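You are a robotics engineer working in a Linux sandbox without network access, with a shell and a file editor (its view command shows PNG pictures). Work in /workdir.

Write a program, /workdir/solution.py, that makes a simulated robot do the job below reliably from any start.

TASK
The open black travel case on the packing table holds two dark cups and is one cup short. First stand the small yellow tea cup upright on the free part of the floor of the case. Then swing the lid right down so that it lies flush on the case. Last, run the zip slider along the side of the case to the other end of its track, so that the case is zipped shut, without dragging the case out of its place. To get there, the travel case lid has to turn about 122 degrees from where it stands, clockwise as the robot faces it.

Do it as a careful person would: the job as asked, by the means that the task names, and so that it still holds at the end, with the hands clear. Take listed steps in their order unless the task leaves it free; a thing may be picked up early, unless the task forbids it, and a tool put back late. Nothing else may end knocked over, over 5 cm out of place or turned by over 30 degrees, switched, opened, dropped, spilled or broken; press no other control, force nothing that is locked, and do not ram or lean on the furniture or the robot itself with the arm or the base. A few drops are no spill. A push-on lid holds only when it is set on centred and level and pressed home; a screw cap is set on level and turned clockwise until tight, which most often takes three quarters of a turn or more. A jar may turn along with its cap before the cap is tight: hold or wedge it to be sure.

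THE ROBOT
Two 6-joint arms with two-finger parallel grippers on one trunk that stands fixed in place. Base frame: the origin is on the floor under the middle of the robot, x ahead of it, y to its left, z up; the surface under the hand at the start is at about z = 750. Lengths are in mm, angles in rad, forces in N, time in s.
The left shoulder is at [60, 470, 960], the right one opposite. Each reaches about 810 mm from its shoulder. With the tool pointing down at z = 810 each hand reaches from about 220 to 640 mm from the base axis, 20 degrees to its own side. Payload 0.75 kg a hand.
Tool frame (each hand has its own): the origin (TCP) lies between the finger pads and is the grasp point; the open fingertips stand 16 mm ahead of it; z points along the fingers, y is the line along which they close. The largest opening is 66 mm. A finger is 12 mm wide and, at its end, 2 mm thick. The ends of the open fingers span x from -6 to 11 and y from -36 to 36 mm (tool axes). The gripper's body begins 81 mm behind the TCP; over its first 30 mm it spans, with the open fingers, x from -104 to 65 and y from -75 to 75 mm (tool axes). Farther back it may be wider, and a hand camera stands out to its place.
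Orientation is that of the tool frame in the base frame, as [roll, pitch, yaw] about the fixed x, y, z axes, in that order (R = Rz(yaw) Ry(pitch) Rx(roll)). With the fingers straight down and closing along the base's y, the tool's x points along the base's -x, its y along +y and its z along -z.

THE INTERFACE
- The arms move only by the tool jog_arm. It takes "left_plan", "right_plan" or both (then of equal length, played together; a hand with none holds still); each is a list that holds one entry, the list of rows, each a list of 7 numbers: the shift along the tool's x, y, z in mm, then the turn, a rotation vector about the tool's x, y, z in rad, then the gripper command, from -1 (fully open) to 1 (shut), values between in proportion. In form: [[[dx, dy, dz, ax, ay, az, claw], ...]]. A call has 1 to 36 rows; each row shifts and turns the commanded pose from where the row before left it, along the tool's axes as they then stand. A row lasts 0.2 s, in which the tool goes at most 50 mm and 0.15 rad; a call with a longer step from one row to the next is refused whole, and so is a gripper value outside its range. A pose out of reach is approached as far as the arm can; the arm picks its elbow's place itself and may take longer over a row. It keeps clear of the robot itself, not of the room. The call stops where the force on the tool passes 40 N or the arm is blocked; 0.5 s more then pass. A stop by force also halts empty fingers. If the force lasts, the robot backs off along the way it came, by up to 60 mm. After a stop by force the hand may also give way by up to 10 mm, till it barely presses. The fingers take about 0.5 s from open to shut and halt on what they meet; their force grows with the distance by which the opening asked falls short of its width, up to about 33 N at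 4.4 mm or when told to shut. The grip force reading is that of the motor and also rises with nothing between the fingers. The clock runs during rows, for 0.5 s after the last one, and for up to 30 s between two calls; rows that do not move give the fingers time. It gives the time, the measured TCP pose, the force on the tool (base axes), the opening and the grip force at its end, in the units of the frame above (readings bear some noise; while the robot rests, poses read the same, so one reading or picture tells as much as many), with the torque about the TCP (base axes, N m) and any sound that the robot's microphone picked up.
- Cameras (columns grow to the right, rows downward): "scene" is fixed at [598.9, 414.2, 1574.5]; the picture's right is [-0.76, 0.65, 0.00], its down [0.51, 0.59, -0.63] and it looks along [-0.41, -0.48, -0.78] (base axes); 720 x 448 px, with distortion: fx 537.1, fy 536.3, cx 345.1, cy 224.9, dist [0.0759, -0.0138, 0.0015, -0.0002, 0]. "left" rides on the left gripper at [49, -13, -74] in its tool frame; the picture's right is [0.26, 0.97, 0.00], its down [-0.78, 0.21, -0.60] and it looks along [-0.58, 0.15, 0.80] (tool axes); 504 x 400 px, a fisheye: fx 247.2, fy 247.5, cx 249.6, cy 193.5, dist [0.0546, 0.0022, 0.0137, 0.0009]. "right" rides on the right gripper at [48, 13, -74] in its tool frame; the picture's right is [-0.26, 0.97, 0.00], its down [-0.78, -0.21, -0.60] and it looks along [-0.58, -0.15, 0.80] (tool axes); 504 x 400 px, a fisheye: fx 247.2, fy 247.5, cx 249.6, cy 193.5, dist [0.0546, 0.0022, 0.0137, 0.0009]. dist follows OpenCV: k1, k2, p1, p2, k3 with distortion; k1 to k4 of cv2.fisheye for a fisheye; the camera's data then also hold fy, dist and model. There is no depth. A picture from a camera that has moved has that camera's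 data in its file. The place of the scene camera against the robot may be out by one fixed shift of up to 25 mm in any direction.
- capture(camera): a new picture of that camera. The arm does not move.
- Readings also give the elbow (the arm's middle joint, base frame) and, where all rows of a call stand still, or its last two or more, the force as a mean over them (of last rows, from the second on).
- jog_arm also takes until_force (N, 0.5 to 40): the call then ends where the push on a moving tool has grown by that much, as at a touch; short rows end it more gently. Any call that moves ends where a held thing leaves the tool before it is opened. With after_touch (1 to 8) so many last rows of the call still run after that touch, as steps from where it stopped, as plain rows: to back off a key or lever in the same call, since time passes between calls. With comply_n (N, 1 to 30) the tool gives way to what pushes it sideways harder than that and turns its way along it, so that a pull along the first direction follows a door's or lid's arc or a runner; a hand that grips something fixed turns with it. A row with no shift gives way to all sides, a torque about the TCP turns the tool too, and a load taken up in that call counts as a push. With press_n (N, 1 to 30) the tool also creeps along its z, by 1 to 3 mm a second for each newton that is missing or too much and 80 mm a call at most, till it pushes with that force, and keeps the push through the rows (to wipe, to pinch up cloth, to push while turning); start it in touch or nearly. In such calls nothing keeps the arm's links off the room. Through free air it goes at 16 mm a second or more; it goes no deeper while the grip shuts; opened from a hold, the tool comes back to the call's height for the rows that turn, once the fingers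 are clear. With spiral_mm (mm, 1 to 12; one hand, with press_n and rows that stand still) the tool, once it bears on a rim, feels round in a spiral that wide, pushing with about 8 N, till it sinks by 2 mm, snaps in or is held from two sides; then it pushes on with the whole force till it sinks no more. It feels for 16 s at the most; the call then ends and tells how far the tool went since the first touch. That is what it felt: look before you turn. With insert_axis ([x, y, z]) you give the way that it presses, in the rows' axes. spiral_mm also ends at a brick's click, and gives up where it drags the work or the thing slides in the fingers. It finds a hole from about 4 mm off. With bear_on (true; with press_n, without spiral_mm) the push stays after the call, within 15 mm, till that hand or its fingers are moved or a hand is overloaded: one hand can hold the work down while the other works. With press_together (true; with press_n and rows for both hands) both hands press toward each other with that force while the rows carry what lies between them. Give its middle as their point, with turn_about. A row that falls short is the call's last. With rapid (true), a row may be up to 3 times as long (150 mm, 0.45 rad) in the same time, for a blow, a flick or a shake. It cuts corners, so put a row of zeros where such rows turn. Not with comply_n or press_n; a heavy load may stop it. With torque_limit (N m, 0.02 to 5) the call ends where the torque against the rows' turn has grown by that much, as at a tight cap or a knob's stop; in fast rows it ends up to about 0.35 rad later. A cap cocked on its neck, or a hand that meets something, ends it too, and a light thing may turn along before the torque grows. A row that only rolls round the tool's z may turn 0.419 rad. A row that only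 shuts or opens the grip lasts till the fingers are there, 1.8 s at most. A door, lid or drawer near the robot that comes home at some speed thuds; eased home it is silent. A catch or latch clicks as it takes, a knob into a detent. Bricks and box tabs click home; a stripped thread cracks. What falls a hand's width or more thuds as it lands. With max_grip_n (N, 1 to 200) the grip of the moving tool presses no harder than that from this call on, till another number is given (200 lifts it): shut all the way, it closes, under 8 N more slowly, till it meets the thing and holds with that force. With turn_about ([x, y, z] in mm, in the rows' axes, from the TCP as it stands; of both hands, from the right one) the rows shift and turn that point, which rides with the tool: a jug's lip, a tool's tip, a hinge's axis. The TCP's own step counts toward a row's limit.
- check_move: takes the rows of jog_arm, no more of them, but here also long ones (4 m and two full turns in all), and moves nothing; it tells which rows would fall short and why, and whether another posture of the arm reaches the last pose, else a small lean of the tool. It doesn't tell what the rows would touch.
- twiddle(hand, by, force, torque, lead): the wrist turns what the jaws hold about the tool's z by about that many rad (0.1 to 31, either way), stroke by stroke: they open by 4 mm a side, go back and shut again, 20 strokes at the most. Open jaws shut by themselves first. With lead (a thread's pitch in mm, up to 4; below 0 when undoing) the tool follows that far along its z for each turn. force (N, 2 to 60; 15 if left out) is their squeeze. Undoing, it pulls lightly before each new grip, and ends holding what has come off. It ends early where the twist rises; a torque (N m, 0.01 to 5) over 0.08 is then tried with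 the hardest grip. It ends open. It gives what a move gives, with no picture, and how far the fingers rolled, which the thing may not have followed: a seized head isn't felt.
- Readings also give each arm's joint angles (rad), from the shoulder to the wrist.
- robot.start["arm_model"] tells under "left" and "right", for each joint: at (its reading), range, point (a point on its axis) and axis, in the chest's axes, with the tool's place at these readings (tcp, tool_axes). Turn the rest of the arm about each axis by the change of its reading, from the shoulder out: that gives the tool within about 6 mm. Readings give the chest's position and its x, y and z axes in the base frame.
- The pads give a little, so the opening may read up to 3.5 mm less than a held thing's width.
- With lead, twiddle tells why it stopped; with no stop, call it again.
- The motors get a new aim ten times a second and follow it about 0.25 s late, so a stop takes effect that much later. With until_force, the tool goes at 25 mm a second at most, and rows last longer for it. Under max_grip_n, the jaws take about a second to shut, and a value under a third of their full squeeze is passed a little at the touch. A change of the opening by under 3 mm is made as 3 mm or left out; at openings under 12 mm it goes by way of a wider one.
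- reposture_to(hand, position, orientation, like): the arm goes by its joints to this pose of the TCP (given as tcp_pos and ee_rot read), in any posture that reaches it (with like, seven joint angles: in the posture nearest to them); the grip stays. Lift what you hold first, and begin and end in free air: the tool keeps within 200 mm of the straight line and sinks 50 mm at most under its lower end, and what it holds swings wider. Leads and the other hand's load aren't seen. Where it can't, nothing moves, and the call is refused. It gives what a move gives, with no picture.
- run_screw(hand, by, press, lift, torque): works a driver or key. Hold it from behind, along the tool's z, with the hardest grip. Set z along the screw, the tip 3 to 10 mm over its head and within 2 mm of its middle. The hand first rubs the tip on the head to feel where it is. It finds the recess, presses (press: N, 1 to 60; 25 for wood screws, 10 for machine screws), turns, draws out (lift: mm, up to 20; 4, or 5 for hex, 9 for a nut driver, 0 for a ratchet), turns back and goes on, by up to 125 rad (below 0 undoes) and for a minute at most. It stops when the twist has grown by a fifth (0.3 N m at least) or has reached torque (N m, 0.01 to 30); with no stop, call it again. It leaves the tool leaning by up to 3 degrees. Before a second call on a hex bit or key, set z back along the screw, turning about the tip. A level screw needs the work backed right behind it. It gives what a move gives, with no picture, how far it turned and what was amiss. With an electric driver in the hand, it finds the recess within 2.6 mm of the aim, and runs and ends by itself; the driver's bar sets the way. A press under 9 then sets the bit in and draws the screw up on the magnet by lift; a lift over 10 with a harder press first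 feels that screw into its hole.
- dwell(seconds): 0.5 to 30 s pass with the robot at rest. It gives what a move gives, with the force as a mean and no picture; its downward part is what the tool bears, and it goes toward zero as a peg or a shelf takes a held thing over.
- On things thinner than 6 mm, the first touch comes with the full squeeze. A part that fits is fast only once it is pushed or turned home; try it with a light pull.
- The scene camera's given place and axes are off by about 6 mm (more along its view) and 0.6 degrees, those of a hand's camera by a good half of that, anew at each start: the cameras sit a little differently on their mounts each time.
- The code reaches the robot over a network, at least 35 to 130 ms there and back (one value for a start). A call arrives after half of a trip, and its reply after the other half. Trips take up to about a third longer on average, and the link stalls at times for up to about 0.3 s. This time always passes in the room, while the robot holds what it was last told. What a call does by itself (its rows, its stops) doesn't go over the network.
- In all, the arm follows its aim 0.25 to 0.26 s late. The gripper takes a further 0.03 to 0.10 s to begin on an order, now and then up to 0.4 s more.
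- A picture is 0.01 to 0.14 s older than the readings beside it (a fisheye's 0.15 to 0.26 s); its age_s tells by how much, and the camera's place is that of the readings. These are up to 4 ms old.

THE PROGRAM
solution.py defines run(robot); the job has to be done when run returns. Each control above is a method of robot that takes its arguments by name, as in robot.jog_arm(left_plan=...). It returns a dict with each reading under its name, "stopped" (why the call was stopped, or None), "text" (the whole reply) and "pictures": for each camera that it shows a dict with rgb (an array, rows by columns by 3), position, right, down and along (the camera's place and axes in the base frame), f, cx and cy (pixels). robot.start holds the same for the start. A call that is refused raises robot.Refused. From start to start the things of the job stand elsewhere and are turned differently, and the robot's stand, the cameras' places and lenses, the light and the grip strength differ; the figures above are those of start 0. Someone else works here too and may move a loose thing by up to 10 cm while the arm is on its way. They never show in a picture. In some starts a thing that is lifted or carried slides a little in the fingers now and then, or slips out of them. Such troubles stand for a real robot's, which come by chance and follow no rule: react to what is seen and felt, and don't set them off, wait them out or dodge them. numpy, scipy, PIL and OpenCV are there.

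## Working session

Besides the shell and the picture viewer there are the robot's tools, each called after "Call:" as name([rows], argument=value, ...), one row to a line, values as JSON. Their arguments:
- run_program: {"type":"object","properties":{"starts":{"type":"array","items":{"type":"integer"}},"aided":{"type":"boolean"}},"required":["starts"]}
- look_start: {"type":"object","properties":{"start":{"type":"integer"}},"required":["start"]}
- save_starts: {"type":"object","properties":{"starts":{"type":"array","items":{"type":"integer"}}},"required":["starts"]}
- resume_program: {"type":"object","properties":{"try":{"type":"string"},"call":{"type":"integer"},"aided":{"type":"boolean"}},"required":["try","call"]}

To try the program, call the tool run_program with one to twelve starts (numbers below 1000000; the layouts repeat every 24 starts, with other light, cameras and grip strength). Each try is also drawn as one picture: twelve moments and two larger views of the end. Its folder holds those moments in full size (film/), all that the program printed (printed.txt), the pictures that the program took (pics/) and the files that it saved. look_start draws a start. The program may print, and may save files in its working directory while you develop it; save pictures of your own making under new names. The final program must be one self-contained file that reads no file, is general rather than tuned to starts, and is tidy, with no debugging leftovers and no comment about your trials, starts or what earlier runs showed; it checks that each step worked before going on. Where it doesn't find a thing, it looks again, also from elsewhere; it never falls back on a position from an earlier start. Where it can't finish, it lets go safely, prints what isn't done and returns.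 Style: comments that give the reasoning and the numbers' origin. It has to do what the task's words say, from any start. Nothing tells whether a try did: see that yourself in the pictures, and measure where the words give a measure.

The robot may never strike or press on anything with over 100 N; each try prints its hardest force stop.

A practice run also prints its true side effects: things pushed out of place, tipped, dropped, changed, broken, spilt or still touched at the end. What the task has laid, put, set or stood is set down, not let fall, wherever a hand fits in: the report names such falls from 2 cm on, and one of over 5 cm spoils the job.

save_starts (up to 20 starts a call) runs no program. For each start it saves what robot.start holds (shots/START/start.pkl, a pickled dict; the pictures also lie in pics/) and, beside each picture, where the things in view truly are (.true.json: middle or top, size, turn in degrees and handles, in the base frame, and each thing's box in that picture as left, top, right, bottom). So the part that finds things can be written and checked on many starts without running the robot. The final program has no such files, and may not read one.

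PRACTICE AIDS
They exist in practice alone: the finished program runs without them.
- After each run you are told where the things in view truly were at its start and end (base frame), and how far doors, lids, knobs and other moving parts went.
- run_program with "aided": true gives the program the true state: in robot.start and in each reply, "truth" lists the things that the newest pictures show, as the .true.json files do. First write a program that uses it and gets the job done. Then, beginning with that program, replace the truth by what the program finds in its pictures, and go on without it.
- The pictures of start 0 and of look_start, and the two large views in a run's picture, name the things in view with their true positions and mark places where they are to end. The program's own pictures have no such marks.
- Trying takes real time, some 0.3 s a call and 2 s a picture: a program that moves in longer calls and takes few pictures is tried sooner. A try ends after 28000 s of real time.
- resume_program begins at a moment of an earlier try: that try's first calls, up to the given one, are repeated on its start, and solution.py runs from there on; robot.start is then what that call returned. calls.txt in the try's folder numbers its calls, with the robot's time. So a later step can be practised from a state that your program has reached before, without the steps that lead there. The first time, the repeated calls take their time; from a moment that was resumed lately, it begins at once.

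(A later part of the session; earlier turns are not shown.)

Call:
run_program(starts=[2,5,7,9], aided=true)

```text
start 2: the program ran to its end; ended at 94 s after 56 calls; force stops 0; side effects: none; picture: runs/015_start2/film.png
truly, at the start (base frame, mm): tea cup middle [395.0, -221.0, 767.0], turned 43.0 degrees; travel case top [400.0, 100.0, 755.0], turned 1.0 degrees; travel case lid middle [399.0, 295.0, 868.0], turned to 125.0 degrees (shut 0.0, open 125.0); zip slider middle [301.0, 55.0, 798.0], slid to 95.0 (shut 0.0, open 95.0); travel case middle [400.0, 100.0, 773.0], turned 0.0 degrees; tea cup middle [368.0, 140.0, 771.0], turned 1.0 degrees; tea cup middle [432.0, 135.0, 771.0], turned 1.0 degrees; dial middle [530.0, 350.0, 798.0], turned to 0.0 degrees (shut 0.0, open 355.0); tea timer middle [530.0, 350.0, 767.0], turned -90.0 degrees; pressed tea button middle [530.0, -125.0, 761.0], turned -90.0 degrees; tea dish middle [530.0, -140.0, 759.0], turned -90.0 degrees; pressed tea button middle [530.0, -155.0, 761.0], turned -90.0 degrees
truly, at the end (base frame, mm): tea cup middle [395.0, -221.0, 767.0], turned 43.0 degrees; travel case top [400.0, 100.0, 755.0], turned 1.0 degrees; travel case lid middle [399.0, 295.0, 868.0], turned to 125.0 degrees (shut 0.0, open 125.0); zip slider middle [301.0, 55.0, 798.0], slid to 95.0 (shut 0.0, open 95.0); tea cup middle [368.0, 140.0, 771.0], turned 1.0 degrees; travel case middle [400.0, 100.0, 773.0], turned 0.0 degrees; tea cup middle [432.0, 135.0, 771.0], turned 1.0 degrees; small gift box lid middle [560.0, -470.0, 837.0], turned -88.0 degrees; pressed tea button middle [530.0, -125.0, 761.0], turned -90.0 degrees; tea dish middle [530.0, -140.0, 759.0], turned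 -90.0 degrees; pressed tea button middle [530.0, -155.0, 761.0], turned -90.0 degrees; tasting bowl middle [540.0, -290.0, 773.0], turned -90.0 degrees; small gift box middle [560.0, -470.0, 798.0], turned -88.0 degrees
truly, parts that move: travel case lid turns from 0 (shut) to 125 (open) degrees: 125 at the start, 125 to 125 on the way, 125 at the end; zip slider slides from 0 (shut) to 95 (open) mm: 95 at the start, 95 to 95 on the way, 95 at the end; dial turns from 0 (shut) to 355 (open) degrees: 0 at the start, 0 to 0 on the way, 0 at the end; tea scale tare button slides from 0 (shut) to 2 (open) mm: -0 at the start, -0 to -0 on the way, -0 at the end
8, 277.2, 1063.7] cmd-meas [-0.6 -1.4 -4. ] F [3.7, -0.5, 6.3] T [0.13, 0.43, -0.07] open 65.9 0.0 stopped None []
 left t 71.0 [264.2, 49.8, 986.5] cmd-meas [-1.8 -2.7 -1. ] F [-7.6, 17.5, -5.6] T [-0.31, -0.25, -0.07] open 65.9 0.1 stopped None []
 left t 72.0 [242.0, 73.1, 976.1] cmd-meas [-1.8  1.9 12. ] F [7.4, -17.7, 1.7] T [0.34, 0.21, 0.07] open 65.9 0.1 stopped None []
 left t 73.0 [264.8, 57.8, 993.3] cmd-meas [ 0.5 -1.3 -0.2] F [-7.5, 15.5, -5.5] T [-0.32, -0.21, 0.0] open 65.9 0.0 stopped None []
 left t 74.2 [247.4, 45.3, 997.1] cmd-meas [-0.1 -1.7  1.8] F [-4.4, 12.1, -3.1] T [0.34, 0.24, 0.13] open 65.9 0.1 stopped None []
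 left t 75.2 [253.9, 44.7, 1003.3] cmd-meas [-0.8 -0.3 11.3] F [-0.7, 2.5, -4.8] T [-0.16, 0.08, -0.07] open 65.9 0.1 stopped None []
 left t 76.2 [262.6, 54.0, 990.2] cmd-meas [-1.   1.1 -0.8] F [2.0, -6.6, 5.7] T [0.42, 0.05, 0.08] open 65.9 0.1 stopped None []
 left t 77.8 [229.6, 70.9, 990.6] cmd-meas [-0.8  2.2 11.4] F [6.5, -18.0, 2.5] T [0.25, 0.21, 0.04] open 65.9 0.0 stopped None []
 left t 79.2 [253.3, 27.5, 984.3] cmd-meas [ 2.3 -0.8  0. ] F [-7.2, 17.9, -5.0] T [-0.39, -0.13, -0.03] open 65.9 0.1 stopped None []
 left t 80.2 [232.7, 70.8, 971.8] cmd-meas [ 0.2  1.8 10.9] F [5.8, -18.3, 1.2] T [0.41, 0.04, 0.08] open 65.9 0.0 stopped None []
 left t 83.9 [263.9, 38.6, 876.4] cmd-meas [-3.   0.2 -4.7] F [1.9, -2.8, 6.0] T [0.35, 0.18, 0.14] open 65.9 0.0 stopped None []
 left t 85.1 [236.3, 51.8, 876.9] cmd-meas [-1.7  0.  10.7] F [3.8, -11.7, -3.6] T [-0.36, 0.12, -0.14] open 65.9 0.1 stopped None []
 left t 86.1 [263.6, 62.4, 889.8] cmd-meas [ 1.2 -3.8 17.5] F [-0.3, 0.1, -9.1] T [-0.4, -0.17, -0.09] open 65.9 0.0 stopped None []
 left t 88.2 [234.2, 43.1, 873.2] cmd-meas [-3.3 -0.1 -3.5] F [0.4, 2.2, 4.4] T [-0.06, 0.12, -0.01] open 65.9 0.0 stopped None []
 left t 89.0 [240.0, 42.1, 870.1] cmd-meas [-1.8 -2.7 -0.2] F [-3.0, 16.8, -0.6] T [-0.41, 0.08, -0.11] open 65.9 0.0 stopped None []
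 left t 89.9 [254.8, 29.7, 886.6] cmd-meas [ 0.5 -3.  -0.1] F [-5.0, 16.2, -0.1] T [-0.33, -0.14, -0.13] open 65.9 0.1 stopped None []
 left t 91.2 [246.3, 26.2, 871.0] cmd-meas [-2.  -0.2 -1.9] F [1.8, -3.7, 4.6] T [0.33, 0.15, 0.23] open 65.9 0.1 stopped None []
 left t 92.5 [249.2, 70.7, 868.3] cmd-meas [-1.  -1.5 12.5] F [3.1, -15.9, -3.4] T [0.32, 0.06, 0.2] open 65.9 0.0 stopped None []
 left t 93.6 [230.7, 33.3, 912.5] cmd-meas [-2.6 -3.7  0.7] F [-2.2, 15.3, -0.8] T [-0.22, -0.13, -0.17] open 65.9 0.0 stopped None []

start 5: the program ran to its end; ended at 94 s after 56 calls; force stops 0; side effects: none; picture: runs/015_start5/film.png
truly, at the start (base frame, mm): tea cup middle [393.0, -232.0, 767.0], turned 26.0 degrees; travel case top [400.0, 50.0, 755.0], turned 1.0 degrees; travel case lid middle [399.0, 245.0, 868.0], turned to 125.0 degrees (shut 0.0, open 125.0); zip slider middle [301.0, 5.0, 798.0], slid to 95.0 (shut 0.0, open 95.0); travel case middle [400.0, 50.0, 773.0], turned 0.0 degrees; tea cup middle [368.0, 90.0, 771.0], turned 1.0 degrees; tea cup middle [432.0, 85.0, 771.0], turned 1.0 degrees; dial middle [530.0, 300.0, 798.0], turned to 0.0 degrees (shut 0.0, open 355.0); pressed tea button middle [530.0, -175.0, 761.0], turned -90.0 degrees; tea dish middle [530.0, -190.0, 759.0], turned -90.0 degrees; pressed tea button middle [530.0, -205.0, 761.0], turned -90.0 degrees; tea timer middle [530.0, 300.0, 767.0], turned -90.0 degrees
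truly, at the end (base frame, mm): tea cup middle [393.0, -232.0, 767.0], turned 26.0 degrees; travel case top [400.0, 50.0, 755.0], turned 1.0 degrees; travel case lid middle [399.0, 245.0, 868.0], turned to 125.0 degrees (shut 0.0, open 125.0); zip slider middle [301.0, 5.0, 798.0], slid to 95.0 (shut 0.0, open 95.0); tea cup middle [368.0, 90.0, 771.0], turned 1.0 degrees; travel case middle [400.0, 50.0, 773.0], turned 0.0 degrees; tea cup middle [432.0, 85.0, 771.0], turned 1.0 degrees; small gift box lid middle [560.0, -520.0, 837.0], turned -88.0 degrees; pressed tea button middle [530.0, -175.0, 761.0], turned -90.0 degrees; tea dish middle [530.0, -190.0, 759.0], turned -90.0 degrees; pressed tea button middle [530.0, -205.0, 761.0], turned -90.0 degrees; tasting bowl middle [540.0, -340.0, 773.0], turned -90.0 degrees; dial middle [530.0, 300.0, 798.0], turned to 0.0 degrees (shut 0.0, open 355.0); small gift box middle [560.0, -520.0, 798.0], turned -88.0 degrees; tea timer middle [530.0, 300.0, 767.0], turned -90.0 degrees
truly, parts that move: travel case lid turns from 0 (shut) to 125 (open) degrees: 125 at the start, 125 to 125 on the way, 125 at the end; zip slider slides from 0 (shut) to 95 (open) mm: 95 at the start, 95 to 95 on the way, 95 at the end; dial turns from 0 (shut) to 355 (open) degrees: 0 at the start, 0 to 0 on the way, 0 at the end; tea scale tare button slides from 0 (shut) to 2 (open) mm: -0 at the start, -0 to -0 on the way, -0 at the end
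[401.5, 277.9, 1061.2] cmd-meas [-1.3 -2.1 -1.5] F [5.3, -2.5, 6.2] T [0.11, 0.4, -0.04] open 65.9 0.1 stopped None []
 left t 71.5 [262.6, 51.0, 987.2] cmd-meas [-0.2 -3.9 -1.7] F [-6.3, 16.1, -5.2] T [-0.33, -0.21, -0.07] open 65.9 0.0 stopped None []
 left t 72.5 [241.5, 73.5, 978.3] cmd-meas [-1.3  1.5  9.8] F [5.9, -16.2, 1.8] T [0.27, 0.19, 0.09] open 65.9 0.1 stopped None []
 left t 73.5 [262.1, 59.3, 993.3] cmd-meas [ 3.2 -2.8 -0.2] F [-6.6, 14.6, -5.3] T [-0.31, -0.22, -0.05] open 65.9 0.1 stopped None []
 left t 74.7 [246.9, 46.6, 1000.1] cmd-meas [ 0.4 -3.  -1.2] F [-4.3, 12.1, -4.4] T [-0.06, 0.08, 0.04] open 65.9 0.1 stopped None []
 left t 75.7 [252.3, 45.5, 1008.0] cmd-meas [ 0.8 -1.1  6.6] F [-2.2, 8.3, -6.4] T [-0.4, 0.0, -0.1] open 65.9 0.1 stopped None []
 left t 76.7 [260.6, 54.5, 992.5] cmd-meas [ 1.   0.6 -3.1] F [1.5, -6.0, 5.7] T [0.39, 0.11, 0.04] open 65.9 0.1 stopped None []
 left t 78.3 [229.1, 71.9, 991.8] cmd-meas [-0.3  1.2 10.2] F [5.9, -16.6, 2.6] T [0.34, 0.21, 0.05] open 65.9 0.0 stopped None []
 left t 79.5 [250.9, 28.6, 986.4] cmd-meas [ 4.7 -1.9 -2.1] F [-5.0, 16.0, -5.3] T [-0.37, -0.05, 0.02] open 65.9 0.1 stopped None []
 left t 80.5 [232.9, 69.4, 972.4] cmd-meas [ 0.   3.2 10.3] F [5.6, -16.1, 2.8] T [0.36, 0.08, 0.07] open 65.9 0.1 stopped None []
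 left t 84.1 [263.0, 39.6, 876.6] cmd-meas [-2.1 -0.8 -4.9] F [0.1, 1.5, 5.1] T [0.4, 0.16, 0.2] open 65.9 0.1 stopped None []
 left t 85.4 [236.7, 50.4, 877.0] cmd-meas [-2.1  1.4 10.6] F [4.4, -14.8, -4.9] T [-0.38, 0.16, -0.14] open 65.9 0.1 stopped None []
 left t 86.4 [263.7, 61.1, 892.1] cmd-meas [ 1.1 -2.5 15.2] F [0.1, 0.1, -9.7] T [-0.39, -0.18, -0.12] open 65.9 0.0 stopped None []
 left t 88.4 [233.7, 41.8, 875.3] cmd-meas [-2.8  1.2 -5.6] F [0.6, -1.4, 4.4] T [0.36, 0.14, 0.15] open 65.9 0.0 stopped None []
 left t 89.2 [238.5, 39.8, 872.6] cmd-meas [-0.3 -0.4 -2.7] F [-2.4, 14.0, 0.2] T [-0.41, 0.06, -0.13] open 65.9 0.2 stopped None []
 left t 90.0 [254.8, 27.8, 887.7] cmd-meas [ 0.5 -1.1 -1.2] F [-3.6, 15.0, -0.2] T [-0.28, -0.15, -0.11] open 65.9 0.0 stopped None []
 left t 91.3 [245.5, 26.4, 869.3] cmd-meas [-1.2 -0.4 -0.2] F [2.4, -7.6, 3.6] T [0.36, 0.14, 0.25] open 65.9 0.0 stopped None []
 left t 92.5 [247.5, 70.1, 870.6] cmd-meas [ 0.7 -0.9 10.2] F [2.9, -16.1, -3.5] T [0.34, 0.08, 0.17] open 65.9 0.1 stopped None []
 left t 93.5 [232.0, 32.5, 913.7] cmd-meas [-3.9 -2.9 -0.5] F [-2.6, 15.1, -0.7] T [-0.19, -0.08, -0.16] open 65.9 0.1 stopped None []

start 7: the program ran to its end; ended at 94 s after 57 calls; force stops 0; side effects: none; picture: runs/015_start7/film.png
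truly, at the start (base frame, mm): tea cup middle [290.0, -176.0, 767.0], turned -75.0 degrees; travel case top [400.0, 100.0, 755.0], turned 1.0 degrees; travel case lid middle [399.0, 295.0, 868.0], turned to 125.0 degrees (shut 0.0, open 125.0); zip slider middle [301.0, 55.0, 798.0], slid to 95.0 (shut 0.0, open 95.0); tea cup middle [368.0, 140.0, 771.0], turned 1.0 degrees; tea cup middle [432.0, 135.0, 771.0], turned 1.0 degrees; dial middle [530.0, 350.0, 798.0], turned to 0.0 degrees (shut 0.0, open 355.0); travel case middle [400.0, 100.0, 773.0], turned 0.0 degrees; tea timer middle [530.0, 350.0, 767.0], turned -90.0 degrees; small gift box lid middle [560.0, -470.0, 837.0], turned -88.0 degrees
truly, at the end (base frame, mm): tea cup middle [290.0, -176.0, 767.0], turned -75.0 degrees; travel case top [400.0, 100.0, 755.0], turned 1.0 degrees; travel case lid middle [399.0, 295.0, 868.0], turned to 125.0 degrees (shut 0.0, open 125.0); zip slider middle [301.0, 55.0, 798.0], slid to 95.0 (shut 0.0, open 95.0); tea cup middle [368.0, 140.0, 771.0], turned 1.0 degrees; travel case middle [400.0, 100.0, 773.0], turned 0.0 degrees; tea cup middle [432.0, 135.0, 771.0], turned 1.0 degrees; small gift box lid middle [560.0, -470.0, 837.0], turned -88.0 degrees; pressed tea button middle [530.0, -125.0, 761.0], turned -90.0 degrees; tea dish middle [530.0, -140.0, 759.0], turned -90.0 degrees; pressed tea button middle [530.0, -155.0, 761.0], turned -90.0 degrees; tasting bowl middle [540.0, -290.0, 773.0], turned -90.0 degrees; small gift box middle [560.0, -470.0, 798.0], turned -88.0 degrees
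truly, parts that move: travel case lid turns from 0 (shut) to 125 (open) degrees: 125 at the start, 125 to 125 on the way, 125 at the end; zip slider slides from 0 (shut) to 95 (open) mm: 95 at the start, 95 to 95 on the way, 95 at the end; dial turns from 0 (shut) to 355 (open) degrees: 0 at the start, 0 to 0 on the way, 0 at the end
4.5 [400.7, 276.8, 1061.2] cmd-meas [-0.5 -1.  -1.5] F [6.0, -2.5, 5.3] T [0.09, 0.29, -0.05] open 66.0 0.0 stopped None []
 left t 72.1 [263.5, 49.0, 986.5] cmd-meas [-1.1 -1.9 -1. ] F [-7.4, 16.3, -5.8] T [-0.32, -0.1, -0.05] open 66.0 0.1 stopped None []
 left t 73.2 [241.3, 73.2, 978.5] cmd-meas [-1.1  1.8  9.6] F [6.9, -17.6, 2.7] T [0.31, 0.19, 0.05] open 66.0 0.1 stopped None []
 left t 74.2 [263.7, 57.7, 994.6] cmd-meas [ 1.6 -1.2 -1.5] F [-7.2, 15.3, -4.8] T [-0.23, -0.12, 0.0] open 66.0 0.1 stopped None []
 left t 75.4 [247.8, 46.0, 995.2] cmd-meas [-0.5 -2.4  3.7] F [-3.5, 10.7, -3.0] T [0.25, 0.21, 0.09] open 66.0 0.1 stopped None []
 left t 76.3 [253.1, 44.9, 1002.7] cmd-meas [ 0.  -0.5 11.9] F [-0.3, 4.8, -7.1] T [-0.35, 0.03, -0.1] open 66.0 0.0 stopped None []
 left t 77.3 [262.2, 53.9, 989.2] cmd-meas [-0.6  1.2  0.2] F [1.8, -7.3, 4.2] T [0.1, -0.02, 0.03] open 66.0 0.0 stopped None []
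 left t 78.8 [231.2, 71.1, 991.4] cmd-meas [-2.4  2.  10.6] F [6.3, -16.8, 2.5] T [0.04, 0.15, 0.04] open 66.0 0.0 stopped None []
 left t 80.0 [254.4, 29.4, 983.2] cmd-meas [ 1.2 -2.7  1.1] F [-7.3, 16.1, -4.6] T [-0.36, 0.01, 0.01] open 66.0 0.1 stopped None []
 left t 81.0 [233.7, 70.4, 971.6] cmd-meas [-0.8  2.2 11.1] F [4.4, -17.4, 2.0] T [0.28, 0.04, 0.08] open 66.0 0.0 stopped None []
 left t 84.5 [262.4, 40.4, 874.7] cmd-meas [-1.5 -1.6 -3. ] F [-2.0, 5.1, 3.8] T [0.33, 0.13, 0.1] open 66.0 0.0 stopped None []
 left t 85.7 [236.1, 52.2, 874.2] cmd-meas [-1.5 -0.4 13.4] F [4.1, -15.8, -4.5] T [-0.31, 0.09, -0.11] open 66.0 0.0 stopped None []
 left t 86.6 [262.5, 62.5, 890.7] cmd-meas [ 2.3 -3.9 16.6] F [0.5, 1.0, -8.1] T [-0.31, -0.11, -0.08] open 66.0 0.1 stopped None []
 left t 88.6 [232.7, 42.0, 873.5] cmd-meas [-1.8  1.  -3.8] F [-0.3, 0.2, 4.9] T [0.31, 0.12, 0.08] open 66.0 0.1 stopped None []
 left t 89.5 [239.3, 41.1, 870.8] cmd-meas [-1.1 -1.7 -0.9] F [-1.7, 12.3, 0.3] T [-0.18, 0.07, -0.05] open 66.0 0.0 stopped None []
 left t 90.3 [254.7, 28.1, 886.4] cmd-meas [ 0.6 -1.4  0.1] F [-5.2, 15.2, -0.5] T [-0.27, -0.05, -0.02] open 66.0 0.1 stopped None []
 left t 91.5 [246.2, 27.1, 867.5] cmd-meas [-1.9 -1.1  1.6] F [2.2, -7.5, 3.3] T [0.28, 0.1, 0.22] open 66.0 0.0 stopped None []
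 left t 92.6 [247.6, 70.6, 870.6] cmd-meas [ 0.6 -1.4 10.2] F [4.2, -15.3, -3.6] T [0.28, 0.05, 0.15] open 66.0 0.0 stopped None []
 left t 93.7 [229.4, 33.5, 913.6] cmd-meas [-1.3 -3.9 -0.4] F [-2.6, 14.2, -0.2] T [-0.15, -0.1, -0.1] open 66.0 0.0 stopped None []

start 9: the program ran to its end; ended at 92 s after 56 calls; force stops 0; side effects: none; picture: runs/015_start9/film.png
truly, at the start (base frame, mm): tea cup middle [405.0, -251.0, 767.0], turned -109.0 degrees; travel case top [400.0, 50.0, 755.0], turned 1.0 degrees; travel case lid middle [399.0, 245.0, 868.0], turned to 125.0 degrees (shut 0.0, open 125.0); zip slider middle [301.0, 5.0, 798.0], slid to 95.0 (shut 0.0, open 95.0); tea cup middle [368.0, 90.0, 771.0], turned 1.0 degrees; travel case middle [400.0, 50.0, 773.0], turned 0.0 degrees; tea cup middle [432.0, 85.0, 771.0], turned 1.0 degrees; pressed tea button middle [530.0, -175.0, 761.0], turned -90.0 degrees; tea dish middle [530.0, -190.0, 759.0], turned -90.0 degrees; pressed tea button middle [530.0, -205.0, 761.0], turned -90.0 degrees; dial middle [530.0, 300.0, 798.0], turned to 0.0 degrees (shut 0.0, open 355.0)
truly, at the end (base frame, mm): tea cup middle [405.0, -251.0, 767.0], turned -109.0 degrees; travel case top [400.0, 50.0, 755.0], turned 1.0 degrees; travel case lid middle [399.0, 245.0, 868.0], turned to 125.0 degrees (shut 0.0, open 125.0); zip slider middle [301.0, 5.0, 798.0], slid to 95.0 (shut 0.0, open 95.0); tea cup middle [368.0, 90.0, 771.0], turned 1.0 degrees; travel case middle [400.0, 50.0, 773.0], turned 0.0 degrees; tea cup middle [432.0, 85.0, 771.0], turned 1.0 degrees; small gift box lid middle [560.0, -520.0, 837.0], turned -88.0 degrees; pressed tea button middle [530.0, -175.0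, 761.0], turned -90.0 degrees; tasting bowl middle [540.0, -340.0, 773.0], turned -90.0 degrees; tea dish middle [530.0, -190.0, 759.0], turned -90.0 degrees; pressed tea button middle [530.0, -205.0, 761.0], turned -90.0 degrees; dial middle [530.0, 300.0, 798.0], turned to 0.0 degrees (shut 0.0, open 355.0); tea timer middle [530.0, 300.0, 767.0], turned -90.0 degrees; small gift box middle [560.0, -520.0, 798.0], turned -88.0 degrees
truly, parts that move: travel case lid turns from 0 (shut) to 125 (open) degrees: 125 at the start, 125 to 125 on the way, 125 at the end; zip slider slides from 0 (shut) to 95 (open) mm: 95 at the start, 95 to 95 on the way, 95 at the end; dial turns from 0 (shut) to 355 (open) degrees: 0 at the start, 0 to 0 on the way, 0 at the end; tea scale tare button slides from 0 (shut) to 2 (open) mm: -0 at the start, -0 to -0 on the way, -0 at the end
 [401.6, 278.2, 1057.7] cmd-meas [-1.4 -2.4  2. ] F [8.4, -2.6, 6.4] T [0.11, 0.41, -0.08] open 66.1 0.1 stopped None []
 left t 69.9 [260.9, 50.3, 987.2] cmd-meas [ 1.5 -3.2 -1.7] F [-6.2, 15.8, -4.8] T [-0.24, -0.06, -0.05] open 66.1 0.0 stopped None []
 left t 70.8 [240.3, 73.8, 978.9] cmd-meas [-0.1  1.2  9.2] F [6.3, -15.2, 2.3] T [0.35, 0.22, 0.03] open 66.1 0.2 stopped None []
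 left t 71.8 [262.7, 58.4, 993.8] cmd-meas [ 2.6 -1.9 -0.7] F [-6.1, 14.2, -4.9] T [-0.27, -0.19, -0.02] open 66.1 0.1 stopped None []
 left t 73.0 [246.4, 46.7, 997.3] cmd-meas [ 0.9 -3.1  1.6] F [-4.7, 13.5, -4.5] T [0.22, 0.15, 0.08] open 66.1 0.1 stopped None []
 left t 74.0 [252.2, 44.3, 1004.2] cmd-meas [ 0.9  0.1 10.4] F [1.2, 1.3, -6.1] T [-0.23, 0.04, -0.1] open 66.1 0.0 stopped None []
 left t 75.0 [259.9, 53.4, 992.5] cmd-meas [ 1.7  1.7 -3.1] F [1.8, -5.0, 4.4] T [0.36, 0.07, 0.08] open 66.1 0.0 stopped None []
 left t 76.5 [229.1, 71.6, 993.1] cmd-meas [-0.3  1.5  8.9] F [6.1, -16.1, 2.6] T [0.17, 0.17, 0.02] open 66.1 0.0 stopped None []
 left t 77.7 [253.4, 28.2, 986.2] cmd-meas [ 2.2 -1.5 -1.9] F [-5.2, 16.5, -5.3] T [-0.36, -0.01, -0.03] open 66.1 0.0 stopped None []
 left t 78.8 [231.8, 70.8, 974.4] cmd-meas [1.1 1.8 8.3] F [5.1, -17.0, 1.7] T [0.36, 0.03, 0.01] open 66.1 0.1 stopped None []
 left t 82.4 [262.6, 37.6, 877.9] cmd-meas [-1.7  1.2 -6.2] F [0.7, -2.5, 5.4] T [0.35, 0.17, 0.13] open 66.1 0.1 stopped None []
 left t 83.7 [234.9, 52.9, 876.7] cmd-meas [-0.3 -1.1 10.9] F [3.8, -9.6, -5.7] T [-0.42, 0.12, -0.12] open 66.1 0.0 stopped None []
 left t 84.6 [263.2, 60.8, 892.8] cmd-meas [ 1.6 -2.2 14.5] F [0.2, 0.1, -8.0] T [-0.32, -0.17, -0.11] open 66.1 0.0 stopped None []
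 left t 86.6 [233.3, 41.9, 875.4] cmd-meas [-2.4  1.1 -5.7] F [0.4, -2.4, 5.5] T [0.38, 0.14, 0.12] open 66.1 0.0 stopped None []
 left t 87.4 [238.6, 41.1, 872.4] cmd-meas [-0.4 -1.7 -2.5] F [-3.4, 14.1, -0.6] T [-0.36, 0.09, -0.1] open 66.1 0.0 stopped None []
 left t 88.2 [254.8, 28.1, 889.5] cmd-meas [ 0.5 -1.4 -3. ] F [-3.8, 14.4, -0.7] T [-0.29, -0.09, -0.1] open 66.1 0.0 stopped None []
 left t 89.3 [246.6, 26.0, 871.0] cmd-meas [-2.3 -0.  -1.9] F [1.8, -5.9, 3.1] T [0.34, 0.16, 0.19] open 66.1 0.1 stopped None []
 left t 90.5 [247.2, 70.3, 872.2] cmd-meas [ 1.  -1.1  8.6] F [2.4, -15.8, -3.3] T [0.37, 0.09, 0.22] open 66.1 0.0 stopped None []
 left t 91.5 [229.9, 33.7, 914.8] cmd-meas [-1.8 -4.1 -1.6] F [-2.8, 14.5, -0.8] T [-0.22, -0.11, -0.19] open 66.1 0.0 stopped None []
```

```bash
cd /workdir && ls && cat dev/base.py && cat dev/kin.py && cat dev/vis.py
```

```text
dev
pics
runs
shots
solution.py
start0
tools_list.py
import numpy as np, pickle, time
from scipy.spatial.transform import Rotation as Rot
def unit(v):
    v=np.asarray(v,float); return v/np.linalg.norm(v)
def aim(az,lean,roll=0):
    """fingers lean from straight down by lean (deg) toward azimuth az; camera looks toward az"""
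    R0=np.diag([-1.,1,-1])
    return Rot.from_euler('z',az,degrees=True).as_matrix()@Rot.from_euler('y',-lean,degrees=True).as_matrix()@R0@Rot.from_euler('z',roll,degrees=True).as_matrix()
class B:
    def __init__(s,robot):
        s.r=robot; s.last=robot.start; s.claw={'left':-1,'right':-1}; s.log=[]; s.n=0
        s.cmd={h:s.pose(h) for h in s.claw}
    def pose(s,h):
        return np.array(s.last[h+'_tcp_pos'],float), Rot.from_euler('xyz',s.last[h+'_ee_rot']).as_matrix()
    def show(s,h,tag=''):
        L=s.last
        print(tag,h,'t',L['clock'],L[h+'_tcp_pos'],'cmd-meas',np.round(s.cmd[h][0]-s.pose(h)[0],1),'F',L[h+'_force'],'T',L[h+'_wrist_torque'],'open',L[h+'_opening'],L[h+'_finger_force'],'stopped',L['stopped'],[l for l in L['text'].split('\n') if not l.startswith(('left','right','clock','chest'))])
    def rows(s,h,p,R,step=40,turn=.12,claw=None):
        p0,R0=s.cmd[h]; rv=Rot.from_matrix(R0.T@R).as_rotvec()
        n=int(max(1,np.ceil(np.linalg.norm(p-p0)/step),np.ceil(np.linalg.norm(rv)/turn)))
        if claw is not None: s.claw[h]=claw
        out=[]
        for i in range(n):
            Ri=R0@Rot.from_rotvec(rv*i/n).as_matrix()
            out.append([*map(float,Ri.T@(p-p0)/n),*map(float,rv/n),float(s.claw[h])])
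        s.cmd[h]=(p,R)
        return out
    def go(s,h,p,R=None,step=40,turn=.12,claw=None,tag='',**kw):
        p=np.array(p,float)
        if R is None: R=s.cmd[h][1]
        rows=s.rows(h,p,R,step,turn,claw)
        for i in range(0,len(rows),36):
            s.last=s.r.jog_arm(**{h+'_plan':[rows[i:i+36]]},**kw)
            if s.last['stopped']: 
                s.show(h,'STOP'); print(s.last['text']); s.cmd[h]=s.pose(h); break
        s.show(h,tag)
        return s.last
    def snap(s,cam,name=None,wait=True):
        if wait and cam!='scene': s.last=s.r.dwell(seconds=.5)
        r=s.r.capture(camera=cam)
        d={k:v for k,v in r.items()}
        for k,v in s.last.items():
            if k not in d: d[k]=v
        s.n+=1
        pickle.dump(d,open(f'snap_{s.n:02d}_{name or cam}.pkl','wb'))
        return r
def things(r):
    t=r['truth']
    if isinstance(t,dict): t=t.get('things',t)
    return t
def get(r,name,f=lambda t:True):
    for t in things(r):
        if t['name']==name and f(t): return t
def settle(b,h,p,R=None,tol=1.5,n=4,tag=''):
    p=np.array(p,float)
    for i in range(n):
        e=p-b.pose(h)[0]
        if np.linalg.norm(e)<tol: break
        b.go(h,b.cmd[h][0]+e,R,step=10,tag=tag)
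def state(b):
    r=b.snap('scene'); s=get(r,'zip slider'); c=get(r,'travel case',lambda t:'centre' in t); l=get(r,'travel case lid')
    print('   STATE lid',l and l['now'],'slider',s and (s['now'],s['centre']),'case',c and (c['centre'],c['yaw'],c['tilt']))
import numpy as np, pickle
from scipy.spatial.transform import Rotation as Rot
from scipy.optimize import least_squares
d=pickle.load(open('/workdir/shots/0/start.pkl','rb'))
AM=d['arm_model']
def fk(hand,q,pts=False):
    m=AM[hand]; R=np.eye(3); t=np.zeros(3); P=[]
    for i in range(7):
        a=np.array(m['axis'][i]); p=np.array(m['point'][i])
        P.append(R@p+t+[0,0,960])
        if np.linalg.norm(a)<.5: continue
        Ri=Rot.from_rotvec(a/np.linalg.norm(a)*(q[i]-m['at'][i])).as_matrix()
        t=t+R@(p-Ri@p); R=R@Ri
    out=(R@np.array(m['tcp'])+t+[0,0,960], R@np.array(m['tool_axes']).T)
    return out+(P,) if pts else out
def ik(hand,p,R,q0=None):
    m=AM[hand]; idx=[0,1,3,4,5,6]
    q0=np.array(m['at']) if q0 is None else np.array(q0)
    rg=np.array(m['range'])[idx]
    def f(x):
        q=np.zeros(7); q[idx]=x
        pp,RR=fk(hand,q)
        return np.r_[pp-p,200*Rot.from_matrix(RR@R.T).as_rotvec()]
    r=least_squares(f,np.clip(q0[idx],rg[:,0]+1e-3,rg[:,1]-1e-3),bounds=(rg[:,0],rg[:,1]))
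    q=np.zeros(7); q[idx]=r.x
    return q,np.linalg.norm(r.fun)
import numpy as np, cv2, pickle, glob, json
from scipy.spatial.transform import Rotation as Rot
from scipy.optimize import least_squares
from scipy.ndimage import map_coordinates
def unit(v):
    v=np.asarray(v,float); return v/np.linalg.norm(v,axis=-1,keepdims=True)
class Cam:
    def __init__(s,pic):
        s.pic=pic; s.rgb=pic['rgb']; s.p=np.array(pic['position'],float)
        u,_,vt=np.linalg.svd(np.array([pic['right'],pic['down'],pic['along']],float).T); s.R=u@vt
        s.f=np.array([pic['f'],pic['fy']]); s.c=np.array([pic['cx'],pic['cy']]); s.k=np.array(pic['dist']); s.fish=pic['model']=='fisheye'
        s.gray=cv2.GaussianBlur(s.rgb.astype(np.float32).mean(2),(0,0),.7)
    def pix(s,X):
        x,y,z=X[...,0],X[...,1],X[...,2]; k=s.k
        if s.fish:
            r=np.hypot(x,y)+1e-9; t=np.arctan2(r,z); t2=np.minimum(t*t,2.5)
            g=t*(1+t2*(k[0]+t2*(k[1]+t2*(k[2]+t2*k[3]))))/r
            return np.stack([x*g,y*g],-1)*s.f+s.c
        z=np.maximum(z,1); x=x/z;y=y/z; r2=np.minimum(x*x+y*y,1.5); g=1+r2*(k[0]+r2*(k[1]+r2*k[4]))
        return np.stack([x*g+2*k[2]*x*y+k[3]*(r2+2*x*x),y*g+k[2]*(r2+2*y*y)+2*k[3]*x*y],-1)*s.f+s.c
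    def proj(s,X,p=None,R=None):
        return s.pix((np.asarray(X,float)-(s.p if p is None else p))@(s.R if R is None else R))
    def ray(s,uv):
        uv=np.asarray(uv,float).reshape(-1,1,2); K=np.array([[s.f[0],0,s.c[0]],[0,s.f[1],s.c[1]],[0,0,1]])
        n=(cv2.fisheye.undistortPoints(uv,K,s.k) if s.fish else cv2.undistortPoints(uv,K,s.k)).reshape(-1,2)
        return unit(np.c_[n,np.ones(len(n))])
def ring(a,b,n,z,N=240):
    t=np.linspace(0,2*np.pi,N,endpoint=False); c,s=np.cos(t),np.sin(t)
    r=(np.abs(c)**n+np.abs(s)**n)**(-1/n)
    return np.c_[a*r*c,b*r*s,np.full(N,z)]
def sample(img,uv):
    return map_coordinates(img,[uv[...,1],uv[...,0]],order=1,mode='nearest')
def find_edges(gray,uv,nrm,L):
    """dark -> light step along nrm"""
    t=np.arange(-L-3,L+3.01,.5)
    P=sample(gray,uv[:,None]+t[None,:,None]*nrm[:,None])
    lo,hi=P[:,2:-10],P[:,10:-2]   # -2,+2 px
    tt=t[6:-6]
    sc=np.log((hi+15)/(lo+15))
    i=np.argmax(sc*(1-.3*(tt/(L+1))**2),1); r=np.arange(len(uv))
    strength=sc[r,i]
    # half-way crossing around it
    g=np.maximum(np.diff(P,axis=1),0); tm=(t[1:]+t[:-1])/2
    c=tt[i]
    for _ in range(2):
        w=g**2*np.exp(-.5*((tm[None]-c[:,None])/1.8)**2); c=(w*tm).sum(1)/(w.sum(1)+1e-9)
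    return c,strength
def toolpose(d,h):
    return np.array(d[h+'_tcp_pos'],float),Rot.from_euler('xyz',d[h+'_ee_rot']).as_matrix()
def bundle(resfun,nobs,gidx,m,X,m0,ms,xs,iters=4,dm=1e-3):
    """resfun(i,m,x)->residuals (unit sigma); Cauchy IRLS Gauss-Newton"""
    nm=len(m); k=X.shape[1]; xs=np.broadcast_to(xs,X.shape)
    for _ in range(iters):
        N=nm+X.size; H=np.zeros((N,N)); g=np.zeros(N); allr=[]
        for i in range(nobs):
            x=X[gidx[i]]; r=resfun(i,m,x); allr.append(r)
            J=[(resfun(i,m+np.eye(nm)[j]*dm,x)-r)/dm if ms[j]>1e-6 else r*0 for j in range(nm)]+[(resfun(i,m,x+np.eye(k)[j]*1e-5)-r)/1e-5 for j in range(k)]
            J=np.array(J).T; w=1/(1+r**2/2); ix=np.r_[np.arange(nm),nm+k*gidx[i]+np.arange(k)]
            H[np.ix_(ix,ix)]+=J.T@(w[:,None]*J); g[ix]+=J.T@(w*r)
        pw=1/np.r_[ms,xs.ravel()]**2; H+=np.diag(pw); g+=pw*np.r_[m-m0,X.ravel()]
        d=-np.linalg.solve(H,g); m=m+d[:nm]; X=X+d[nm:].reshape(X.shape)
    return m,X,allr
FINGER=np.array([[14.4,15.75,-15],[8,2.4,16.5],[8,0,16.5],[-1.7,0,16.5],[-23.9,6.1,-45]])
def finger_model(op):
    out=[]
    for a,b,n,lo,hi in [(0,1,10,0,.95),(2,3,4,.25,.75),(3,4,12,.05,1)]:
        t=np.linspace(lo,hi,n)[:,None]; out.append(np.c_[FINGER[a]+(FINGER[b]-FINGER[a])*t,np.tile(unit(FINGER[b]-FINGER[a]),(n,1))])
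    o=np.vstack(out); o[:,1]+=op/2
    return np.vstack([o,o*[1,-1,1,1,-1,1]]),np.r_[np.ones(26),-np.ones(26)]
def calib(ds,h):
    cams=[Cam(d['pictures'][h]) for d in ds]; p,R=toolpose(ds[0],h); p0,R0=R.T@(cams[0].p-p),R.T@cams[0].R
    pose=lambda x:(p0+x[:3],Rot.from_rotvec(x[3:]).as_matrix()@R0)
    X=np.zeros((1,6)); M=[finger_model(d[h+'_opening']) for d in ds]
    for L in [18,12,6,3]:
        E=[]
        for cam,(m,sg) in zip(cams,M):
            uv=cam.proj(m[:,:3],*pose(X[0])); t=unit(cam.proj(m[:,:3]+m[:,3:],*pose(X[0]))-uv); n=np.c_[-t[:,1],t[:,0]]*sg[:,None]
            c,st=find_edges(cam.gray,uv,n,L); E.append((uv+c[:,None]*n,n,st>.6))
        res=lambda i,_,x:((cams[i].proj(M[i][0][:,:3],*pose(x))-E[i][0])*E[i][1]).sum(1)*E[i][2]/(.2+L/8)
        _,X,rr=bundle(res,len(ds),[0]*len(ds),np.zeros(0),X,np.zeros(0),np.zeros(0),np.array([4,3,4,.005,.005,.005]))
    return pose(X[0])
HULL=np.array([[9,-1,18],[9,4,18],[-3,-1,18],[-32,5,-62],[-25,5,-90],[17,17,-15],[28,3,-28],[28,36,-28],[34,3,-40],[34,38,-40],[28,8,-70],[28,40,-70],[-25,40,-70]],float)
def finger_mask(cam,mount,op,grow=4):
    m=np.zeros(cam.gray.shape,np.uint8)
    for s in (1,-1):
        P=(HULL+[0,op/2,0])*[1,s,1]
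        for part in (P[[0,1,2,3,4,5,10,12]],P[[3,4,5,6,7,8,9,10,11,12]]):
            t=np.linspace(0,1,5)[:,None,None,None]; Q=(part[None,:,None]*t+part[None,None]*(1-t)).reshape(-1,3)
            cv2.fillConvexPoly(m,cv2.convexHull(np.round(cam.proj(Q,*mount)).astype(np.int32)),1)
    return cv2.dilate(m,np.ones((2*grow+1,)*2,np.uint8))
```

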